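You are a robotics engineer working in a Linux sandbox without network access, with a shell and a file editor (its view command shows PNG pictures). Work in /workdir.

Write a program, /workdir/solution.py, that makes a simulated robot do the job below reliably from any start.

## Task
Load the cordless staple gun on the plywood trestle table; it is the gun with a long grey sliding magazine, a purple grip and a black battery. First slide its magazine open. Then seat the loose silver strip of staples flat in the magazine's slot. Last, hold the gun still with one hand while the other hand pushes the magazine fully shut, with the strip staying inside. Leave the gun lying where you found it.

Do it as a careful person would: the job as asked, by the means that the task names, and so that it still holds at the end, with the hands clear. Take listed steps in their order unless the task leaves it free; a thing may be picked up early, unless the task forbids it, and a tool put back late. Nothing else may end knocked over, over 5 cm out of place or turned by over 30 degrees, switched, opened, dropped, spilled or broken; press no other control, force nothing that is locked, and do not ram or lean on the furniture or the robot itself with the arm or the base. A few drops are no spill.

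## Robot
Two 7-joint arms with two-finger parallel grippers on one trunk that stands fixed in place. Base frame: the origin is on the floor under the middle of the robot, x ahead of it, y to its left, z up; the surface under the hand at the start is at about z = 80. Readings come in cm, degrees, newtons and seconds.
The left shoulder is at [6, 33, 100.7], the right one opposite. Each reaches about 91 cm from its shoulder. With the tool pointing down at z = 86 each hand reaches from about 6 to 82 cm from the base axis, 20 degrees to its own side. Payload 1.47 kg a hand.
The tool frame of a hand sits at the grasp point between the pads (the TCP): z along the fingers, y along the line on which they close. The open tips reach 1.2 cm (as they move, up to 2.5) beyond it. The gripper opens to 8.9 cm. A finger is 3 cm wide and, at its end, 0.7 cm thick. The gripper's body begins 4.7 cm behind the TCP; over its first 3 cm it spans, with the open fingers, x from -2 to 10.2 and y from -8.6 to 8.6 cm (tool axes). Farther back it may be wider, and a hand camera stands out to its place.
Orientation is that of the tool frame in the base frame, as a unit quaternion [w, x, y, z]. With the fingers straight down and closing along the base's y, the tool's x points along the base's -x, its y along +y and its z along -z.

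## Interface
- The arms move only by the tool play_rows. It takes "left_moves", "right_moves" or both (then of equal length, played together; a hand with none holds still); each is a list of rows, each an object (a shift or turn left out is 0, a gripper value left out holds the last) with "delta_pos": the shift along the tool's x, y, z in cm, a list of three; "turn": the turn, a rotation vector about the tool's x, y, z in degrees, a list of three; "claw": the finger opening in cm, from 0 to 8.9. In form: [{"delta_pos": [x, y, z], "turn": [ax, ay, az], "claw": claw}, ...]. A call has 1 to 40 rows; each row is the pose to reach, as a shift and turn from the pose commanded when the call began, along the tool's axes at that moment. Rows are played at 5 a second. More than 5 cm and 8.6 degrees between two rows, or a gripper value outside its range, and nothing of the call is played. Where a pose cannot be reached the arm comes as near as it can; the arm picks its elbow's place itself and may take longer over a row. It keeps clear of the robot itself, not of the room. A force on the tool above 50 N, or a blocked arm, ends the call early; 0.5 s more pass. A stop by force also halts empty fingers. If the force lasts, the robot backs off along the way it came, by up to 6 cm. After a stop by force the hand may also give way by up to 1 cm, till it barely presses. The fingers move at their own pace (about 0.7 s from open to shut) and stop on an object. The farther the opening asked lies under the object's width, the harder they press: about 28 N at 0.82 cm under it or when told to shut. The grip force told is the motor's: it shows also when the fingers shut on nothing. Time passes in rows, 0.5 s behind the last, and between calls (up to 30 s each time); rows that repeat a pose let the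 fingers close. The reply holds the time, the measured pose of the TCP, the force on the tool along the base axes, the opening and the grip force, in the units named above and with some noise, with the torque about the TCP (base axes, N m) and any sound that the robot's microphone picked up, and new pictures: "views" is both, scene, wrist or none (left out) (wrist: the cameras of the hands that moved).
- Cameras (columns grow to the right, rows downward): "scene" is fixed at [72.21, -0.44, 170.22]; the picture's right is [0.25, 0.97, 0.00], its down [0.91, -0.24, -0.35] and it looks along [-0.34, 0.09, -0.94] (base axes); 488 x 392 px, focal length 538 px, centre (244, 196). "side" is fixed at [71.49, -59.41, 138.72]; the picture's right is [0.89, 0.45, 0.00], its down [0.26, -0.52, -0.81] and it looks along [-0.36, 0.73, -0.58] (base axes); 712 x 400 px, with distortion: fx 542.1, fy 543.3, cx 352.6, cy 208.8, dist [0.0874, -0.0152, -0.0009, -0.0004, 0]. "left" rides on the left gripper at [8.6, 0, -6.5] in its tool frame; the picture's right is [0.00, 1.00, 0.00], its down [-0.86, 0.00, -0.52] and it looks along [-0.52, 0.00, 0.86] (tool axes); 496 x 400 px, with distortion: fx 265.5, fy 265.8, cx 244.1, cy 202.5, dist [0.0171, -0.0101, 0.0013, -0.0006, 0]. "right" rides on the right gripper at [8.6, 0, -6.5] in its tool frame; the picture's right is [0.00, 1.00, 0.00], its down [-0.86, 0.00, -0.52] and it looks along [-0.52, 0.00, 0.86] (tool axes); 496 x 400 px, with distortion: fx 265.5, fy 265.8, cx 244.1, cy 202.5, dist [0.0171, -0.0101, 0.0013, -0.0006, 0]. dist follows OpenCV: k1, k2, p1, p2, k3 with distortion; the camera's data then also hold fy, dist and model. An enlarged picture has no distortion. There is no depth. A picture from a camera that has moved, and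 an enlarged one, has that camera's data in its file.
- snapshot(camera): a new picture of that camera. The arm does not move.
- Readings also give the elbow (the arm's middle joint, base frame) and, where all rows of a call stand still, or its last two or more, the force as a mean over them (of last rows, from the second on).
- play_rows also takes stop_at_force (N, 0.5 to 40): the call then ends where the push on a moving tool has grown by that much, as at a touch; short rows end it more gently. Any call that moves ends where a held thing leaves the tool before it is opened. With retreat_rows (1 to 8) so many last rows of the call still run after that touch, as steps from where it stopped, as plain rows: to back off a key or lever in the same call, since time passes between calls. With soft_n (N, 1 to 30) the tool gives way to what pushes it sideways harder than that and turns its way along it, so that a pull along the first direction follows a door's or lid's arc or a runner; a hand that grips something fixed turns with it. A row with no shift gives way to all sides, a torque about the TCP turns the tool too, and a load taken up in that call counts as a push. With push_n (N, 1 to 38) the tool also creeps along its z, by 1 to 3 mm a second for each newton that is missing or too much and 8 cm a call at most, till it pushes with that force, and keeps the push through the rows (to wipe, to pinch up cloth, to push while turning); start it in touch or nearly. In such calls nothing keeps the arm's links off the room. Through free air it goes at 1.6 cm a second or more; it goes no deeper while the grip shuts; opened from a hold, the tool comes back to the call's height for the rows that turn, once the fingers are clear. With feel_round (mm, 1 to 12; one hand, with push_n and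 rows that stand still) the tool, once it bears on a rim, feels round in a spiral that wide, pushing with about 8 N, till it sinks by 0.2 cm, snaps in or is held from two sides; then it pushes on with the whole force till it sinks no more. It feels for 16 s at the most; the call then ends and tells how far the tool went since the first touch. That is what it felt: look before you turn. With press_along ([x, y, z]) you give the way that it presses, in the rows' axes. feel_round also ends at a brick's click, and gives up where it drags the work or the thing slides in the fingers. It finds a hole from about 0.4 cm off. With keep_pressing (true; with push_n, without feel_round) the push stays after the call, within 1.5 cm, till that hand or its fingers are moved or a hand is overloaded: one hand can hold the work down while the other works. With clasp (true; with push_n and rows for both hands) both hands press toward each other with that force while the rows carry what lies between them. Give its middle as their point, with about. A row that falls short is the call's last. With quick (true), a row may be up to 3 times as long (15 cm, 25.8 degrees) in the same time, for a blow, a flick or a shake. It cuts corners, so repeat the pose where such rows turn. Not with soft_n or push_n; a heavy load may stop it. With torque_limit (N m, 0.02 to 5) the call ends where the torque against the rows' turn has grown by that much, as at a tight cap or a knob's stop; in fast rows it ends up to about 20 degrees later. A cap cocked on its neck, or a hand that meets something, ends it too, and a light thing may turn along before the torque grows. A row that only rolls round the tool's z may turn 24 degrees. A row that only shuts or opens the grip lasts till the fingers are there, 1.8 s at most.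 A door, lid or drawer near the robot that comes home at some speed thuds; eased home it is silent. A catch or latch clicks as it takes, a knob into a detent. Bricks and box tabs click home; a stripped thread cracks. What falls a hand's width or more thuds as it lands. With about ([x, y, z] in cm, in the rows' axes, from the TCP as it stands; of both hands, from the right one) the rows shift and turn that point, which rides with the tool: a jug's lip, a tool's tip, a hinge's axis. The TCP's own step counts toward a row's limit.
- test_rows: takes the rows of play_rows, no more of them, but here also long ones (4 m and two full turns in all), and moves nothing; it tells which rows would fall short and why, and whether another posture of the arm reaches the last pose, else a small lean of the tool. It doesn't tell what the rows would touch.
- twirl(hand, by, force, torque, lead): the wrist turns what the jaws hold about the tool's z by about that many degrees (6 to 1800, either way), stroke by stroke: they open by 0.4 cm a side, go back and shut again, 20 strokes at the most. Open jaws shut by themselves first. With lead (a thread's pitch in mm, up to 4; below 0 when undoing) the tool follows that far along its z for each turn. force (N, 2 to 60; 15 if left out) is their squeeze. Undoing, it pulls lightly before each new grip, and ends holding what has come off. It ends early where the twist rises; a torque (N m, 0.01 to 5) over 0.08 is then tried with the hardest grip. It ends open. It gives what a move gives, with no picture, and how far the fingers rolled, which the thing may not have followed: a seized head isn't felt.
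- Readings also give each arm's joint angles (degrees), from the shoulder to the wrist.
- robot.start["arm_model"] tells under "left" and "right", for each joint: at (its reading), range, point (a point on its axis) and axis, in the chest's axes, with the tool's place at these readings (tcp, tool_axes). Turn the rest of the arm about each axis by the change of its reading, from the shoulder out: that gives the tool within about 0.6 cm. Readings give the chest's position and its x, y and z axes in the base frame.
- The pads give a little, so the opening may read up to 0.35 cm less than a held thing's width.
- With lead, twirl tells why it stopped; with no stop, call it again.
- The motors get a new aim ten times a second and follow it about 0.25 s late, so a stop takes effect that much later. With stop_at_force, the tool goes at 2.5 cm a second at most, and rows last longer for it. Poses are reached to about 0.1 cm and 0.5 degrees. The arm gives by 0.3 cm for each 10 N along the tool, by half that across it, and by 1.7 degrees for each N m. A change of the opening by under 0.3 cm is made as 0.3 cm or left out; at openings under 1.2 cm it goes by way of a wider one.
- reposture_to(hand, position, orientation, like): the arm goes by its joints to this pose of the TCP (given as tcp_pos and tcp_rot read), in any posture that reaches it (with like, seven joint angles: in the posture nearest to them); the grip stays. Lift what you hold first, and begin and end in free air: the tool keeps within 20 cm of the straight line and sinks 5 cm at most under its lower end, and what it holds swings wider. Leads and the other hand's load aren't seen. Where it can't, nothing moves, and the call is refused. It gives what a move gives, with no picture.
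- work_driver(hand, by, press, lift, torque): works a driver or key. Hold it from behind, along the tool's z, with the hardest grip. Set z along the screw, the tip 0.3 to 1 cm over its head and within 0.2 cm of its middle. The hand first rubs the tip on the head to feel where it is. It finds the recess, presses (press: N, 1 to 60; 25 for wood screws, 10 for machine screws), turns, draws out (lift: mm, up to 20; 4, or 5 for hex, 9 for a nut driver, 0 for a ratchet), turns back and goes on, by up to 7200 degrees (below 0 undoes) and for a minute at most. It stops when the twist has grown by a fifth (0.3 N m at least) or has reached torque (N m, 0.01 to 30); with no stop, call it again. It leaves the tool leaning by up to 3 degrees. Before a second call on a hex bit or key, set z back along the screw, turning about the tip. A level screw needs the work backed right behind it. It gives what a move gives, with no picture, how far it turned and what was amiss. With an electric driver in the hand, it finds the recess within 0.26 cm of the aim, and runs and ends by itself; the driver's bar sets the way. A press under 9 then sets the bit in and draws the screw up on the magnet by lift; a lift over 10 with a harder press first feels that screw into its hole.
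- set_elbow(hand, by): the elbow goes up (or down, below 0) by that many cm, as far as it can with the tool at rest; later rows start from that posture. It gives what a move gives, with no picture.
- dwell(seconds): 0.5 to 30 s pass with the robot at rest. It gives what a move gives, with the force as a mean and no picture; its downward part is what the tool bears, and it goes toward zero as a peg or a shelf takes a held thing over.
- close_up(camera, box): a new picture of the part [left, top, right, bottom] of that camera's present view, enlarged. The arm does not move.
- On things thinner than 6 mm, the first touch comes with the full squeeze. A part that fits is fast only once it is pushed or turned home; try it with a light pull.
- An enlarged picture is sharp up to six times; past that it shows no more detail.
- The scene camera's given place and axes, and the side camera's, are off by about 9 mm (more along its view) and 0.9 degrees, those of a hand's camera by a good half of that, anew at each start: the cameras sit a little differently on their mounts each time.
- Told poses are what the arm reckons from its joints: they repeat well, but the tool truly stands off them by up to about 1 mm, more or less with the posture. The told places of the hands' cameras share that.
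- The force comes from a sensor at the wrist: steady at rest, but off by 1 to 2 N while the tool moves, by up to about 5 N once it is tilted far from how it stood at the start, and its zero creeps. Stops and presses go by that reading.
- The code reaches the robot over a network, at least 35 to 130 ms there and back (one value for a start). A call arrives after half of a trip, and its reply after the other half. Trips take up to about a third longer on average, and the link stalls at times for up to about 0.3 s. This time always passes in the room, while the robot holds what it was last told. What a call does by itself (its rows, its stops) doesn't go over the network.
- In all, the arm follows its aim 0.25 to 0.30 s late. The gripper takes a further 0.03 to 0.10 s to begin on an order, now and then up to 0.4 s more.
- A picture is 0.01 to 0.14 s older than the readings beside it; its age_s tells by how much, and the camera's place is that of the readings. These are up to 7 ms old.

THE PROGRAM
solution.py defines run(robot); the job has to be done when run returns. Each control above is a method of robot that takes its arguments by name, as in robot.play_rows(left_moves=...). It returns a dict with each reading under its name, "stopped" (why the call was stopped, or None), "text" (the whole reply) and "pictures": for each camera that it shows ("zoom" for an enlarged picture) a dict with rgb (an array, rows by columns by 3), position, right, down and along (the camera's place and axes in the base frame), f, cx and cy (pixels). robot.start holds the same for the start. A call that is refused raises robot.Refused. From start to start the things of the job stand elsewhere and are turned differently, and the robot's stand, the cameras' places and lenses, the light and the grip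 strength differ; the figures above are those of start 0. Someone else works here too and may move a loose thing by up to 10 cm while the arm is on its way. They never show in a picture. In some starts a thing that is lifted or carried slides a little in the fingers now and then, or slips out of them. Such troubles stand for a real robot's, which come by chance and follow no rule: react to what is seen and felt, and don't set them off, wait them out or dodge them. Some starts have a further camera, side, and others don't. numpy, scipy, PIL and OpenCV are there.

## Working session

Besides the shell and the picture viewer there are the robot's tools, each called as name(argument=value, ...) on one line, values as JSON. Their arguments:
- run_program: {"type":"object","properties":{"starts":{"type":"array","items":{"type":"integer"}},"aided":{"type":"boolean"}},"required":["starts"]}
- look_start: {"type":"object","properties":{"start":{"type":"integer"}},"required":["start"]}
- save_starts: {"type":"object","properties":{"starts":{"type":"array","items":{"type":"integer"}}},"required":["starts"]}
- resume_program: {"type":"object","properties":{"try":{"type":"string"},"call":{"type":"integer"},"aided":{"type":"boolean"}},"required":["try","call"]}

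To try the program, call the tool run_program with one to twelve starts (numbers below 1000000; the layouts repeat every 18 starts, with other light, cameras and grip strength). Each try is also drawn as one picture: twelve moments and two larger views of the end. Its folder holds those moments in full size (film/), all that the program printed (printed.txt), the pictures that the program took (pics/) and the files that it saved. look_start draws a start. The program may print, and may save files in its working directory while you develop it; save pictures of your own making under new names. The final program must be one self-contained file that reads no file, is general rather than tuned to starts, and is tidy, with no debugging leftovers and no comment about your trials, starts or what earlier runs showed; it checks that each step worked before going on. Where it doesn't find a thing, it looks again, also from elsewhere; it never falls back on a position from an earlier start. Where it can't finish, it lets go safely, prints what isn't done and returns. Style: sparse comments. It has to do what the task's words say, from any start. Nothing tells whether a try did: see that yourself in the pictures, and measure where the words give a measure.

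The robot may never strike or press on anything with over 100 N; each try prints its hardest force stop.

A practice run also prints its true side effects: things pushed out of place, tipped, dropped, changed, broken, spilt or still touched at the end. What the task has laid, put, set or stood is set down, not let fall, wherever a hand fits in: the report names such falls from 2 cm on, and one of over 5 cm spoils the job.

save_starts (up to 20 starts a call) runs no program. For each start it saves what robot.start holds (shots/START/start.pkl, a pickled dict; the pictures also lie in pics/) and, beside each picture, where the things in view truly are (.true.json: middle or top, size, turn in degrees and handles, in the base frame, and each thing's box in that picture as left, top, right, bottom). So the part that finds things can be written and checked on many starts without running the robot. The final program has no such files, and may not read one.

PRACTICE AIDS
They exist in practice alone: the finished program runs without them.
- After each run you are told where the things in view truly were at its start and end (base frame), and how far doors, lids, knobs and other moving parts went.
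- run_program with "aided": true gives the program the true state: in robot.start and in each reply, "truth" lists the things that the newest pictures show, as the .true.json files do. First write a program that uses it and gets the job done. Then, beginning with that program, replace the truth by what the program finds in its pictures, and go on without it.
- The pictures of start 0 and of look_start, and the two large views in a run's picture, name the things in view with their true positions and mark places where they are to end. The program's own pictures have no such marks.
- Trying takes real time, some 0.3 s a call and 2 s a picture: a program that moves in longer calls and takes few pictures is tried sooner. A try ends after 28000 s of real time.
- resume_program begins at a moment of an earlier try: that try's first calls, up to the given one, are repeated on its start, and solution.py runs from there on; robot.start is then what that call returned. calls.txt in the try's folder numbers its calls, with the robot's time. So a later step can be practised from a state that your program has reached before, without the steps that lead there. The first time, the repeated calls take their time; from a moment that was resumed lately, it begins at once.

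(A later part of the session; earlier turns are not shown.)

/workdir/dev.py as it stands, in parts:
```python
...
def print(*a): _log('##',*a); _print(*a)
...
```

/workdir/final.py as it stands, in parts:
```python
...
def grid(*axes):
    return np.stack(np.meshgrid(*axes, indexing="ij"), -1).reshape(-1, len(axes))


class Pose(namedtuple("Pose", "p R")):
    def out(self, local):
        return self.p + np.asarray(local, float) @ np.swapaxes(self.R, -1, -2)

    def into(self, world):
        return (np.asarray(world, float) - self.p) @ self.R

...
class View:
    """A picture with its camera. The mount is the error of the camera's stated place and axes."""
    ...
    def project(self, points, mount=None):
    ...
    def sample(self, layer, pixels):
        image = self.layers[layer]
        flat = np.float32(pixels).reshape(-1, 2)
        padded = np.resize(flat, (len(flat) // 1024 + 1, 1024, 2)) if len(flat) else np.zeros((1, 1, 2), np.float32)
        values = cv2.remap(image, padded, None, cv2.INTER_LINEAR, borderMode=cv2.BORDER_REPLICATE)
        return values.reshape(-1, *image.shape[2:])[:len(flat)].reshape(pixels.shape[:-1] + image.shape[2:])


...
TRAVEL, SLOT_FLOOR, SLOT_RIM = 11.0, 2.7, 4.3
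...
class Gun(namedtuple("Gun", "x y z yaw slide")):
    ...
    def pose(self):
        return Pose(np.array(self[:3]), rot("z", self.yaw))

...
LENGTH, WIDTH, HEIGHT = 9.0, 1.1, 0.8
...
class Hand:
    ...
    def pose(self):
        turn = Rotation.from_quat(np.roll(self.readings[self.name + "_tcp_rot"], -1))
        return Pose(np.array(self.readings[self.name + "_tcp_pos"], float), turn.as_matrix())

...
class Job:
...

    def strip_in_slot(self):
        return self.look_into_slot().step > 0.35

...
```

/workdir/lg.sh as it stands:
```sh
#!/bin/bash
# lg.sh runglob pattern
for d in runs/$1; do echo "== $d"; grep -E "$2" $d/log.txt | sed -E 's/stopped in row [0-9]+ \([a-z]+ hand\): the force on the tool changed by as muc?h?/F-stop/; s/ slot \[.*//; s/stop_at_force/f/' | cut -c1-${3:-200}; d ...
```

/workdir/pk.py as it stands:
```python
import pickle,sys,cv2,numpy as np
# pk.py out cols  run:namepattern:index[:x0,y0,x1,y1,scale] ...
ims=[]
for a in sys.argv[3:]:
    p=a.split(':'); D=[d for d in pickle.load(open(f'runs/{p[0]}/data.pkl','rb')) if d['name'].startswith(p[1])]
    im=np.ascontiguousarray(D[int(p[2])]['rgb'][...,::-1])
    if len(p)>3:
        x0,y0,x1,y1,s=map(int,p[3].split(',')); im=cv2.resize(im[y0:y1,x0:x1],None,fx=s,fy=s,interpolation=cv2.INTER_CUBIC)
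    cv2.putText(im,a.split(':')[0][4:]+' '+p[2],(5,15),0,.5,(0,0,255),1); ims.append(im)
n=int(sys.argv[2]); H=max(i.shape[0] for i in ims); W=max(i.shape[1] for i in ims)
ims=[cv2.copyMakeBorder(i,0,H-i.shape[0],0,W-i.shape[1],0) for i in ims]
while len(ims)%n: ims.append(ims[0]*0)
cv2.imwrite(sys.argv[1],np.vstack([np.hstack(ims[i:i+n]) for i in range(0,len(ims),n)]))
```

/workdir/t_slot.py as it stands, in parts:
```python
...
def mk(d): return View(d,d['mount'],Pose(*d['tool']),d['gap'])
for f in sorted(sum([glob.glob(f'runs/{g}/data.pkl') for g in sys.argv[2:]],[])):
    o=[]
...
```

run_program(starts=[16,17,2], aided=true)

```text
start 16: the program ran to its end; ended at 166 s after 96 calls; force stops 0; side effects: none; picture: runs/023_start16/film.png
truly, at the start (base frame, cm): staple gun magazine middle [52.9, -10.7, 83.3], slid to 0.0 (shut 0.0, open 11.0); staple strip middle [47.9, 14.1, 80.4], turned -166.0 degrees; staple gun magazine top [52.9, -12.5, 82.5], turned 90.0 degrees; staple gun middle [47.2, -14.6, 82.6], turned -180.0 degrees; staple gun trigger middle [44.0, -17.0, 82.2], slid to -0.0 (shut 0.0, open 0.7); stapler safety nose middle [56.3, -23.2, 82.6], slid to -0.0 (shut 0.0, open 0.8); staple gun battery release catch middle [41.1, -0.6, 85.2], turned to -0.0 degrees (shut 0.0, open 10.0); staple gun battery middle [41.1, -1.6, 82.6], turned -180.0 degrees; seam roller wheel middle [40.0, 28.0, 81.9], turned to 0.0 degrees (shut 0.0, open 360.0); blue underlay piece middle [67.0, -14.0, 81.9], turned 90.0 degrees; plywood subfloor panel middle [67.0, -14.0, 80.9], turned 90.0 degrees; seam roller middle [37.9, 41.3, 81.5], turned 90.0 degrees; blistered cork panel middle [55.0, 40.0, 80.7], turned 90.0 degrees
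truly, at the end (base frame, cm): staple gun magazine middle [52.5, 0.7, 83.3], slid to 11.0 (shut 0.0, open 11.0); staple strip middle [52.0, -1.0, 83.1], turned 91.0 degrees; staple gun magazine top [52.5, -1.1, 82.5], turned 91.0 degrees; staple gun middle [47.0, -14.3, 82.6], turned -179.0 degrees; staple gun battery release catch middle [40.7, -0.4, 85.2], turned to -0.0 degrees (shut 0.0, open 10.0); staple gun battery middle [40.7, -1.4, 82.6], turned -179.0 degrees; staple gun trigger middle [43.9, -16.7, 82.2], slid to -0.0 (shut 0.0, open 0.7); stapler safety nose middle [56.2, -22.8, 82.6], slid to -0.0 (shut 0.0, open 0.8); blue underlay piece middle [67.0, -14.0, 81.9], turned 90.0 degrees; plywood subfloor panel middle [67.0, -14.0, 80.9], turned 90.0 degrees; seam roller wheel middle [40.0, 28.0, 81.9], turned to 0.0 degrees (shut 0.0, open 360.0); damp pine board middle [83.0, -12.0, 80.9], turned 90.0 degrees
truly, parts that move: staple gun magazine slides from 0 (shut) to 110 (open) mm: 0 at the start, 0 to 110 on the way, 110 at the end; staple gun trigger slides from 0 (shut) to 7 (open) mm: -0 at the start, -0 to -0 on the way, -0 at the end; stapler safety nose slides from 0 (shut) to 8 (open) mm: -0 at the start, -0 to -0 on the way, -0 at the end; staple gun battery release catch turns from 0 (shut) to 10 (open) degrees: -0 at the start, -0 to -0 on the way, -0 at the end; seam roller wheel turns from 0 (shut) to 360 (open) degrees: 0 at the start, 0 to 0 on the way, 0 at the end

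start 17: the program ran to its end; ended at 172 s after 97 calls; force stops 0; side effects: none; picture: runs/023_start17/film.png
truly, at the start (base frame, cm): staple gun magazine middle [52.9, -5.7, 83.3], slid to 0.0 (shut 0.0, open 11.0); staple strip middle [52.2, 23.1, 80.4], turned 31.0 degrees; staple gun magazine top [52.9, -7.5, 82.5], turned 90.0 degrees; staple gun middle [47.1, -9.7, 82.6], turned 180.0 degrees; staple gun trigger middle [44.0, -12.0, 82.2], slid to -0.0 (shut 0.0, open 0.7); seam roller wheel middle [40.0, 33.0, 81.9], turned to 0.0 degrees (shut 0.0, open 360.0); staple gun battery release catch middle [41.1, 4.4, 85.2], turned to -0.0 degrees (shut 0.0, open 10.0); staple gun battery middle [41.1, 3.4, 82.6], turned 180.0 degrees; stapler safety nose middle [56.2, -18.3, 82.6], slid to -0.0 (shut 0.0, open 0.8); seam roller middle [37.9, 46.3, 81.5], turned 90.0 degrees; blistered cork panel middle [55.0, 45.0, 80.7], turned 90.0 degrees; blue underlay piece middle [67.0, -9.0, 81.9], turned 90.0 degrees; plywood subfloor panel middle [67.0, -9.0, 80.9], turned 90.0 degrees
truly, at the end (base frame, cm): staple gun magazine middle [52.6, 5.5, 83.3], slid to 11.0 (shut 0.0, open 11.0); staple strip middle [52.0, 4.0, 83.1], turned 91.0 degrees; staple gun magazine top [52.6, 3.7, 82.5], turned 91.0 degrees; staple gun middle [47.0, -9.5, 82.6], turned -179.0 degrees; staple gun battery release catch middle [40.8, 4.5, 85.2], turned to -0.0 degrees (shut 0.0, open 10.0); staple gun battery middle [40.8, 3.5, 82.6], turned -179.0 degrees; staple gun trigger middle [43.9, -11.9, 82.2], slid to -0.0 (shut 0.0, open 0.7); stapler safety nose middle [56.2, -18.0, 82.6], slid to -0.0 (shut 0.0, open 0.8); blue underlay piece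 middle [67.0, -9.0, 81.9], turned 90.0 degrees; plywood subfloor panel middle [67.0, -9.0, 80.9], turned 90.0 degrees; seam roller wheel middle [40.0, 33.0, 81.9], turned to 0.0 degrees (shut 0.0, open 360.0); damp pine board middle [83.0, -7.0, 80.9], turned 90.0 degrees
truly, parts that move: staple gun magazine slides from 0 (shut) to 110 (open) mm: 0 at the start, 0 to 110 on the way, 110 at the end; staple gun trigger slides from 0 (shut) to 7 (open) mm: -0 at the start, -0 to -0 on the way, -0 at the end; seam roller wheel turns from 0 (shut) to 360 (open) degrees: 0 at the start, 0 to 0 on the way, 0 at the end; staple gun battery release catch turns from 0 (shut) to 10 (open) degrees: -0 at the start, -0 to -0 on the way, -0 at the end; stapler safety nose slides from 0 (shut) to 8 (open) mm: -0 at the start, -0 to -0 on the way, -0 at the end

start 2: the program ran to its end; ended at 166 s after 97 calls; force stops 0; side effects: none; picture: runs/023_start2/film.png
truly, at the start (base frame, cm): staple gun magazine middle [52.9, -10.7, 83.3], slid to 0.0 (shut 0.0, open 11.0); staple strip middle [56.9, 12.7, 80.4], turned 45.0 degrees; staple gun magazine top [52.9, -12.5, 82.5], turned 90.0 degrees; staple gun middle [47.2, -14.6, 82.6], turned -180.0 degrees; staple gun trigger middle [44.0, -17.0, 82.2], slid to -0.0 (shut 0.0, open 0.7); staple gun battery release catch middle [41.1, -0.6, 85.2], turned to -0.0 degrees (shut 0.0, open 10.0); stapler safety nose middle [56.3, -23.2, 82.6], slid to -0.0 (shut 0.0, open 0.8); staple gun battery middle [41.1, -1.6, 82.6], turned -180.0 degrees; seam roller wheel middle [40.0, 28.0, 81.9], turned to 0.0 degrees (shut 0.0, open 360.0); blue underlay piece middle [67.0, -14.0, 81.9], turned 90.0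 degrees; plywood subfloor panel middle [67.0, -14.0, 80.9], turned 90.0 degrees; seam roller middle [37.9, 41.3, 81.5], turned 90.0 degrees; blistered cork panel middle [55.0, 40.0, 80.7], turned 90.0 degrees
truly, at the end (base frame, cm): staple gun magazine middle [52.6, 0.5, 83.3], slid to 10.98 (shut 0.0, open 11.0); staple strip middle [52.2, -1.1, 83.1], turned 92.0 degrees; staple gun magazine top [52.7, -1.2, 82.5], turned 91.0 degrees; staple gun middle [47.0, -14.4, 82.6], turned -179.0 degrees; staple gun battery release catch middle [40.8, -0.4, 85.2], turned to -0.0 degrees (shut 0.0, open 10.0); staple gun battery middle [40.9, -1.4, 82.6], turned -179.0 degrees; staple gun trigger middle [43.9, -16.8, 82.2], slid to -0.0 (shut 0.0, open 0.7); stapler safety nose middle [56.2, -22.9, 82.6], slid to -0.0 (shut 0.0, open 0.8); blue underlay piece middle [67.0, -14.0, 81.9], turned 90.0 degrees; plywood subfloor panel middle [67.0, -14.0, 80.9], turned 90.0 degrees; seam roller wheel middle [40.0, 28.0, 81.9], turned to 0.0 degrees (shut 0.0, open 360.0); damp pine board middle [83.0, -12.0, 80.9], turned 90.0 degrees
truly, parts that move: staple gun magazine slides from 0 (shut) to 110 (open) mm: 0 at the start, 0 to 110 on the way, 109.8 at the end; staple gun trigger slides from 0 (shut) to 7 (open) mm: -0 at the start, -0 to -0 on the way, -0 at the end; staple gun battery release catch turns from 0 (shut) to 10 (open) degrees: -0 at the start, -0 to -0 on the way, -0 at the end; stapler safety nose slides from 0 (shut) to 8 (open) mm: -0 at the start, -0 to -0 on the way, -0 at the end; seam roller wheel turns from 0 (shut) to 360 (open) degrees: 0 at the start, 0 to 0 on the way, 0 at the end
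```

```bash
cd /workdir && ./lg.sh '023*' 'EXP|look_into|Trace|Error' 120
```

```text
== runs/023_start16
t54.1 look_into_slot (0.18, 0.59, -1.00) T strip ([47.9, 14.1, 80.4], -166.0, 0)
t91.4 look_into_slot (1.05, 0.47, -1.00) T strip ([52.6, -1.1, 83.1], 90.0, 0)
t105.7 look_into_slot (1.05, 0.50, -1.00) T strip ([52.6, -1.1, 83.1], 90.0, 0)
t120.3 look_into_slot (0.18, -0.37, -1.00) T strip ([51.8, -1.0, 83.1], 91.0, 0)
t134.7 look_into_slot (0.25, -0.40, -1.00) T strip ([51.8, -1.1, 83.1], 91.0, 0)
t149.2 look_into_slot (0.21, -0.34, -1.00) T strip ([51.8, -1.1, 83.1], 91.0, 0)
t163.6 look_into_slot (0.26, -0.13, -1.00) T strip ([52.0, -1.0, 83.1], 91.0, 0)
== runs/023_start17
t55.4 look_into_slot (0.19, 0.68, -1.00) T strip ([52.2, 23.1, 80.4], 31.0, 0)
t95.7 look_into_slot (1.27, 0.62, -1.00) T strip ([52.7, 3.9, 83.1], 90.0, 0)
t110.1 look_into_slot (1.06, 0.17, 1.00) T strip ([53.3, 3.9, 83.1], 91.0, 0)
t125.0 look_into_slot (1.11, -0.25, 1.00) T strip ([53.0, 3.9, 83.1], 91.0, 0)
t139.6 look_into_slot (0.32, 0.05, -1.00) T strip ([52.3, 3.9, 83.1], 91.0, 0)
t154.0 look_into_slot (0.25, -0.31, -1.00) T strip ([51.9, 4.0, 83.1], 91.0, 0)
t169.1 look_into_slot (0.26, -0.04, -1.00) T strip ([52.0, 4.0, 83.1], 91.0, 0)
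== runs/023_start2
t53.7 look_into_slot (0.23, 0.68, -1.00) T strip ([56.9, 12.7, 80.4], 45.0, 0)
t91.4 look_into_slot (1.30, -0.61, 1.00) T strip ([52.7, -1.1, 83.1], 90.0, 0)
t105.5 look_into_slot (1.49, 0.68, -1.00) T strip ([52.9, -1.1, 83.1], 90.0, 0)
t120.3 look_into_slot (0.29, -0.25, -1.00) T strip ([52.1, -1.1, 83.1], 90.0, 0)
t134.6 look_into_slot (0.27, -0.40, -1.00) T strip ([52.0, -1.1, 83.1], 91.0, 0)
t148.6 look_into_slot (0.27, -0.37, -1.00) T strip ([52.0, -1.1, 83.1], 91.0, 0)
t163.1 look_into_slot (0.30, -0.19, -1.00) T strip ([52.2, -1.1, 83.1], 92.0, 0)
```

```bash
cd /workdir && cat > t_slot2.py <<'EOF'
import pickle,glob,sys
from final import *
def mk(d): return View(d,d['mount'],Pose(*d['tool']),d['gap'])
S=[]
for f in sorted(sum([glob.glob(f'runs/{g}/data.pkl') for g in ('012*','013*','02*')],[])):
    for d in pickle.load(open(f,'rb')):
        if d['name'].startswith(('strip_in_slot','look_into')):
            g=Gun(*d['gun']); S.append((mk(d),g,g.pose.into(d['truth']['staple strip']['centre'])[2]>2))
def edge(view,gun,d,k,mid,pc,w):
    lines, along = grid(np.arange(-mid, mid+.01, 0.03), np.arange(-0.15, 0.151, 0.01)), np.linspace(-2.3, 2.3, 12)
    across = lines[:, :1] + lines[:, 1:] * along
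    points = np.stack(np.broadcast_arrays(across, gun.slide + 1.3+along, SLOT_FLOOR + HEIGHT + 0.1), -1)
    f=lambda o: np.mean([view.sample("look", view.project(gun.pose.out(points + [o, y, 0])))@[1,-w] for y in(-.14,0,.14)],0)
    s=f(d)-f(-d)
    if k: s=s-k*(f(2.5*d)-f(-2.5*d)-s)/1.5
    way=np.sign(np.median(s,1))
    return np.percentile(way[:,None]*s,pc,1).max()
for a in [(.1,0,.6,25,0),(.1,1,.6,25,0),(.08,1,.6,25,0),(.1,1,.6,25,.5),(.1,1,.6,10,0),(.1,0,.5,25,0),(.1,.6,.55,25,0)]:
    r=[(edge(v,g,*a),t) for v,g,t in S]
    print(a,'empty',np.round(sorted(x for x,t in r if not t)[-4:],2),'in',np.round(sorted(x for x,t in r if t)[:12],2))
EOF
python t_slot2.py; python pk.py v1.png 2 023_start16:look_into:3:120,90,360,180,3 023_start17:look_into:5:120,90,360,180,3 023_start2:look_into:4:120,90,360,180,3 023_start17:look_into:2:120,90,360,180,3
```

```text
(0.1, 0, 0.6, 25, 0) empty [0.2  0.22 0.22 0.23] in [0.19 0.22 0.25 0.25 0.26 0.27 0.27 0.27 0.29 0.3  0.31 0.36]
(0.1, 1, 0.6, 25, 0) empty [0.04 0.04 0.04 0.05] in [0.25 0.25 0.28 0.29 0.29 0.3  0.31 0.33 0.33 0.34 0.36 0.37]
(0.08, 1, 0.6, 25, 0) empty [0.03 0.03 0.03 0.03] in [0.22 0.24 0.27 0.28 0.29 0.3  0.32 0.32 0.33 0.34 0.34 0.37]
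(0.1, 1, 0.6, 25, 0.5) empty [0.04 0.04 0.04 0.05] in [0.27 0.29 0.3  0.32 0.34 0.34 0.35 0.36 0.38 0.38 0.39 0.41]
(0.1, 1, 0.6, 10, 0) empty [0.03 0.03 0.03 0.04] in [0.14 0.17 0.18 0.23 0.24 0.24 0.25 0.29 0.31 0.32 0.33 0.34]
(0.1, 0, 0.5, 25, 0) empty [0.18 0.19 0.2  0.21] in [0.19 0.22 0.25 0.25 0.26 0.27 0.27 0.27 0.29 0.31 0.31 0.36]
(0.1, 0.6, 0.55, 25, 0) empty [0.1  0.1  0.1  0.12] in [0.22 0.25 0.26 0.28 0.29 0.29 0.3  0.3  0.31 0.33 0.33 0.36]
```

View /workdir/v1.png

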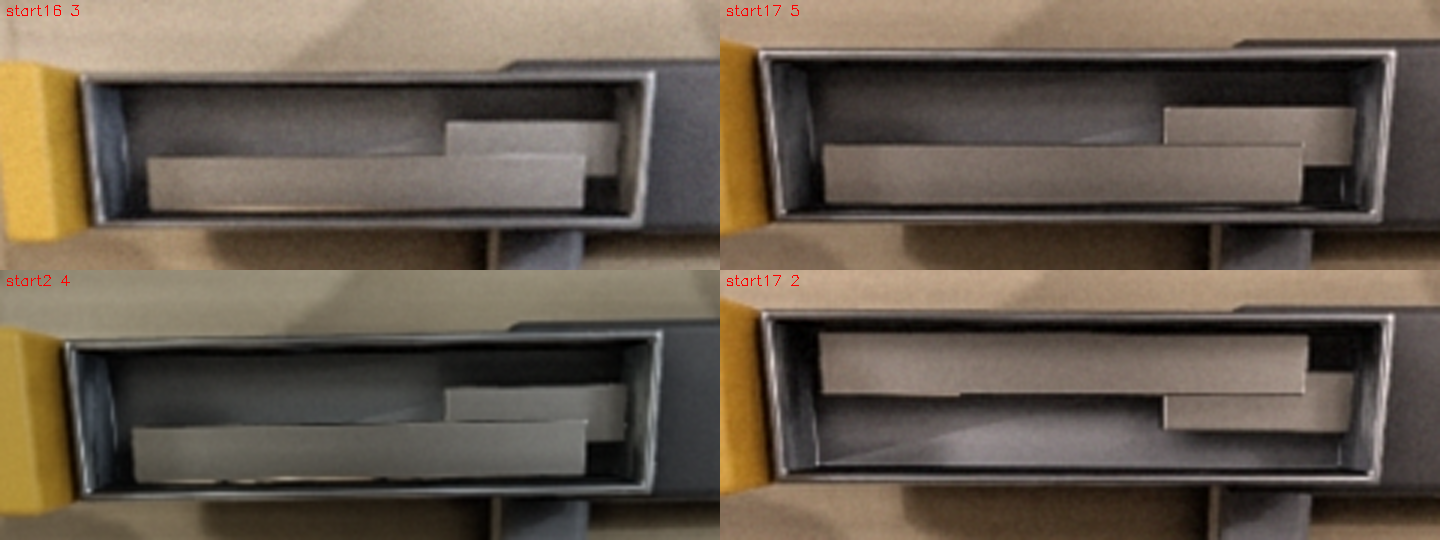

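```bash
cd /workdir && cat build.sh && cat src/c_strip.py
```

```text
#!/bin/bash
cd /workdir; cat src/[a-z]_*.py > final.py
if [ "$1" = final ]; then cp final.py solution.py; else cat final.py dev.py $1 > solution.py; fi
python -c "import ast;ast.parse(open('solution.py').read())"; wc -l final.py


LENGTH, WIDTH, HEIGHT = 9.0, 1.1, 0.8
FLAT, ON_SIDE = (WIDTH, HEIGHT), (HEIGHT, WIDTH)
Sighting = namedtuple("Sighting", "pose score")
Edge = namedtuple("Edge", "step across bright_side")


def top_outline(width, height, length):
    """The sides of the top face over this length from the -x end, each as runs of four points and a normal."""
    along, across = np.linspace(0.2, length - 0.2, 4 * round(length / 1.25)) - LENGTH / 2, np.linspace(-0.27, 0.27, 4)
    sides = [(grid(along, [sign * width / 2], [height / 2]), [0, sign, 0]) for sign in (-1, 1)]
    sides += [(grid([sign * LENGTH / 2], across, [height / 2]), [sign, 0, 0]) for sign in (-1, 1)]
    return sides if length == LENGTH else sides[:3]


def fit_strip(view, pose, leeway, gun=None, section=FLAT, length=LENGTH):
    """Search near pose for where all sides of the top face lie on edges of the picture.

    The leeway is along the strip's x, y and z, then in pitch and in yaw.
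    """
    sides = top_outline(*section, length)
    points = np.concatenate([side for side, _ in sides])
    normals = np.concatenate([np.broadcast_to(normal, side.shape) for side, normal in sides])
    membership = np.repeat(np.eye(len(sides)), [len(side) // 4 for side, _ in sides], 0)
    eye, dice = view.camera().p, np.random.default_rng(0)
    trials, best = dice.uniform(-1, 1, (2500, 5)), np.zeros(5)

    def placed(rows):
        change = rows * leeway
        return Pose(pose.out(change[:, None, :3]), pose.R @ rot("yz", change[:, 3:]))

    for pixels in (2.2, 1.7, 1.3, 1.3, 1.3, 1.3):
        world = placed(best[None]).out(points)[0]
        seen = view.shows(world) if gun is None else view.shows(world) & ~gun.hides(world, eye)
        seen = seen.reshape(-1, 4).all(1)
        step = normals * pixels * np.linalg.norm(world - eye, axis=1, keepdims=True) / view.focal[0]
        poses = placed(trials)
        inner, outer = (view.sample("look", view.project(poses.out(points + s * step))) for s in (-1, 1))
        light, metal = np.moveaxis((inner - outer).reshape(len(trials), -1, 4, 2).mean(2), -1, 0)
        strength = np.hypot(light, np.maximum(metal, 0))
        runs = seen * (0.85 * strength ** 2 / (strength ** 2 + 0.02) + 0.15 * np.minimum(strength / 0.6, 1))
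        marks = runs @ membership / np.maximum(seen @ membership, np.ceil(membership.sum(0) / 2))
        scores = np.average(np.sort(marks), 1, [0.35, 0.25, 0.2, 0.2][:len(sides)])
        order = np.argsort(0.03 * np.sum((trials * np.sign(leeway)) ** 2, 1) - scores)
        best, score, elite = trials[order[0]], scores[order[0]], trials[order[:25]]
        spread = np.cov(elite.T) + 1e-4 * np.eye(5)
        trials = np.r_[elite, np.clip(dice.multivariate_normal(best, spread, 500), -1.3, 1.3)]
    found = placed(best[None])
    return Sighting(Pose(found.p[0, 0], found.R[0]), float(score))


def fit_lying_strip(view, pose, gun):
    """The strip on the table near this pose, flat or on its side; scored down unless grey, plain and on wood."""
    flat, on_side = (fit_strip(view, Pose(np.r_[pose.p[:2], gun.z + section[1] / 2], pose.R),
                               (0.7, 0.5, 0, 0, 4), gun, section) for section in (FLAT, ON_SIDE))
    pose, score = on_side if on_side.score > flat.score + 0.03 else flat
    top = view.project(pose.out(grid(np.linspace(-4, 4, 17), [-0.22, 0, 0.22], [0.45]))).reshape(17, 3, 2)
    tint = np.median(view.sample("metal", top))
    streaks = np.median(np.ptp(view.sample("look", top)[..., 0], axis=1))
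    around = pose.out(np.r_[grid(np.linspace(-5, 5, 11), [-1.7, 1.7], [-0.4]), grid([-6, 6], [-0.5, 0, 0.5], [-0.4])])
    around = around[view.shows(around) & ~gun.hides(around, view.camera().p, margin=0.2)]
    wood = share(view, "is_wood", around) if len(around) else 0.0
    return Sighting(pose, score * np.interp(tint, [-0.16, -0.04, 0.3, 0.45], [0, 1, 1, 0])
                    * np.interp(streaks, [0.08, 0.28], [1, 0.4]) * min(1.0, wood / 0.65))


def strip_outlines(view, gun, middle, radius, count):
    """Poses where the table, seen from straight above, shows a rectangle of the strip's size."""
    cell = 0.15
    steps = np.arange(-radius, radius, cell)
    plane = np.r_[middle[:2], gun.z + 0.7] + grid(steps, steps, [0])[:, [1, 0, 2]]
    plane = plane.reshape(len(steps), len(steps), 3)
    image = view.sample("look", view.project(plane))
    sparse = plane[1::3, 1::3]
    valid = view.shows(sparse) & ~gun.hides(sparse, view.camera().p, margin=-0.2)
    valid = cv2.resize(np.float32(valid), image.shape[:2], interpolation=cv2.INTER_NEAREST)
    size, found = int(len(steps) * 1.42), []

    def at(layer, u, v):
        return np.roll(layer, (-round(v / cell), -round(u / cell)), (0, 1))

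    def edges(turned, blur, axis):
        smooth = cv2.blur(turned, blur)
        change = np.roll(smooth, 1, axis) - np.roll(smooth, -1, axis)
        energy = change[..., 0] ** 2 + change[..., 1] ** 2
        return energy / (energy + 0.03)

    for yaw in np.arange(0, 180, 4.0):
        matrix = cv2.getRotationMatrix2D((len(steps) / 2, len(steps) / 2), yaw, 1)
        matrix[:, 2] += (size - len(steps)) / 2
        turned, inside = (cv2.warpAffine(layer, matrix, (size, size)) for layer in (image, valid))
        lengthwise, crosswise = edges(turned, (7, 1), 0) * inside, edges(turned, (1, 5), 1) * inside
        sides, ends = cv2.dilate(lengthwise, np.ones((3, 1))), cv2.dilate(crosswise, np.ones((1, 5)))
        pairs = np.minimum(at(sides, 0, -0.55), at(sides, 0, 0.55))
        beyond = cv2.blur(pairs, (11, 1))
        score = (cv2.blur(pairs, (55, 1)) * (0.6 + 0.2 * at(ends, -4.5, 0) + 0.2 * at(ends, 4.5, 0))
                 - 0.2 * (at(beyond, -5.9, 0) + at(beyond, 5.9, 0))
                 - 0.3 * cv2.blur(np.maximum(lengthwise, crosswise), (45, 1)))
        back = cv2.invertAffineTransform(matrix)
        for v, u in np.argwhere((score > 0.2) & (score == cv2.dilate(score, np.ones((9, 21))))):
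            place = np.r_[middle[:2] - radius + cell * (back @ [u, v, 1]), gun.z + HEIGHT / 2]
            found.append((score[v, u], Pose(place, rot("z", yaw))))
    poses = []
    for _, pose in sorted(found, key=lambda item: -item[0]):
        if len(poses) < count and all(np.linalg.norm(pose.p - other.p) > 1.0 for other in poses):
            poses.append(pose)
    return poses


def spot_strips(view, gun, middle, radius):
    """What may be the strip within radius of middle, the likeliest first."""
    sightings = [fit_lying_strip(view, pose, gun) for pose in strip_outlines(view, gun, middle, radius, 8)]
    return sorted(sightings, key=lambda sighting: -sighting.score)


def slot_edge(view, gun):
    """The sharpest long edge down the middle of the slot's outer part, where an empty slot has none."""
    lines, along = grid(np.arange(-0.7, 0.71, 0.03), np.arange(-0.15, 0.151, 0.01)), np.linspace(-1.0, 3.6, 24)
    across = lines[:, :1] + lines[:, 1:] * along
    points = np.stack(np.broadcast_arrays(across, gun.slide + along, SLOT_FLOOR + HEIGHT + 0.1), -1)
    plus, minus = (view.sample("look", view.project(gun.pose.out(points + [side, 0, 0])))[..., 0] for side in (0.1, -0.1))
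    way = np.sign(np.median(plus - minus, 1))
    steps = np.percentile(way[:, None] * (plus - minus), 25, 1) * (np.abs(across).max(1) < 0.8)
    best = steps.argmax()
    return Edge(steps[best], lines[best, 0], way[best])
```

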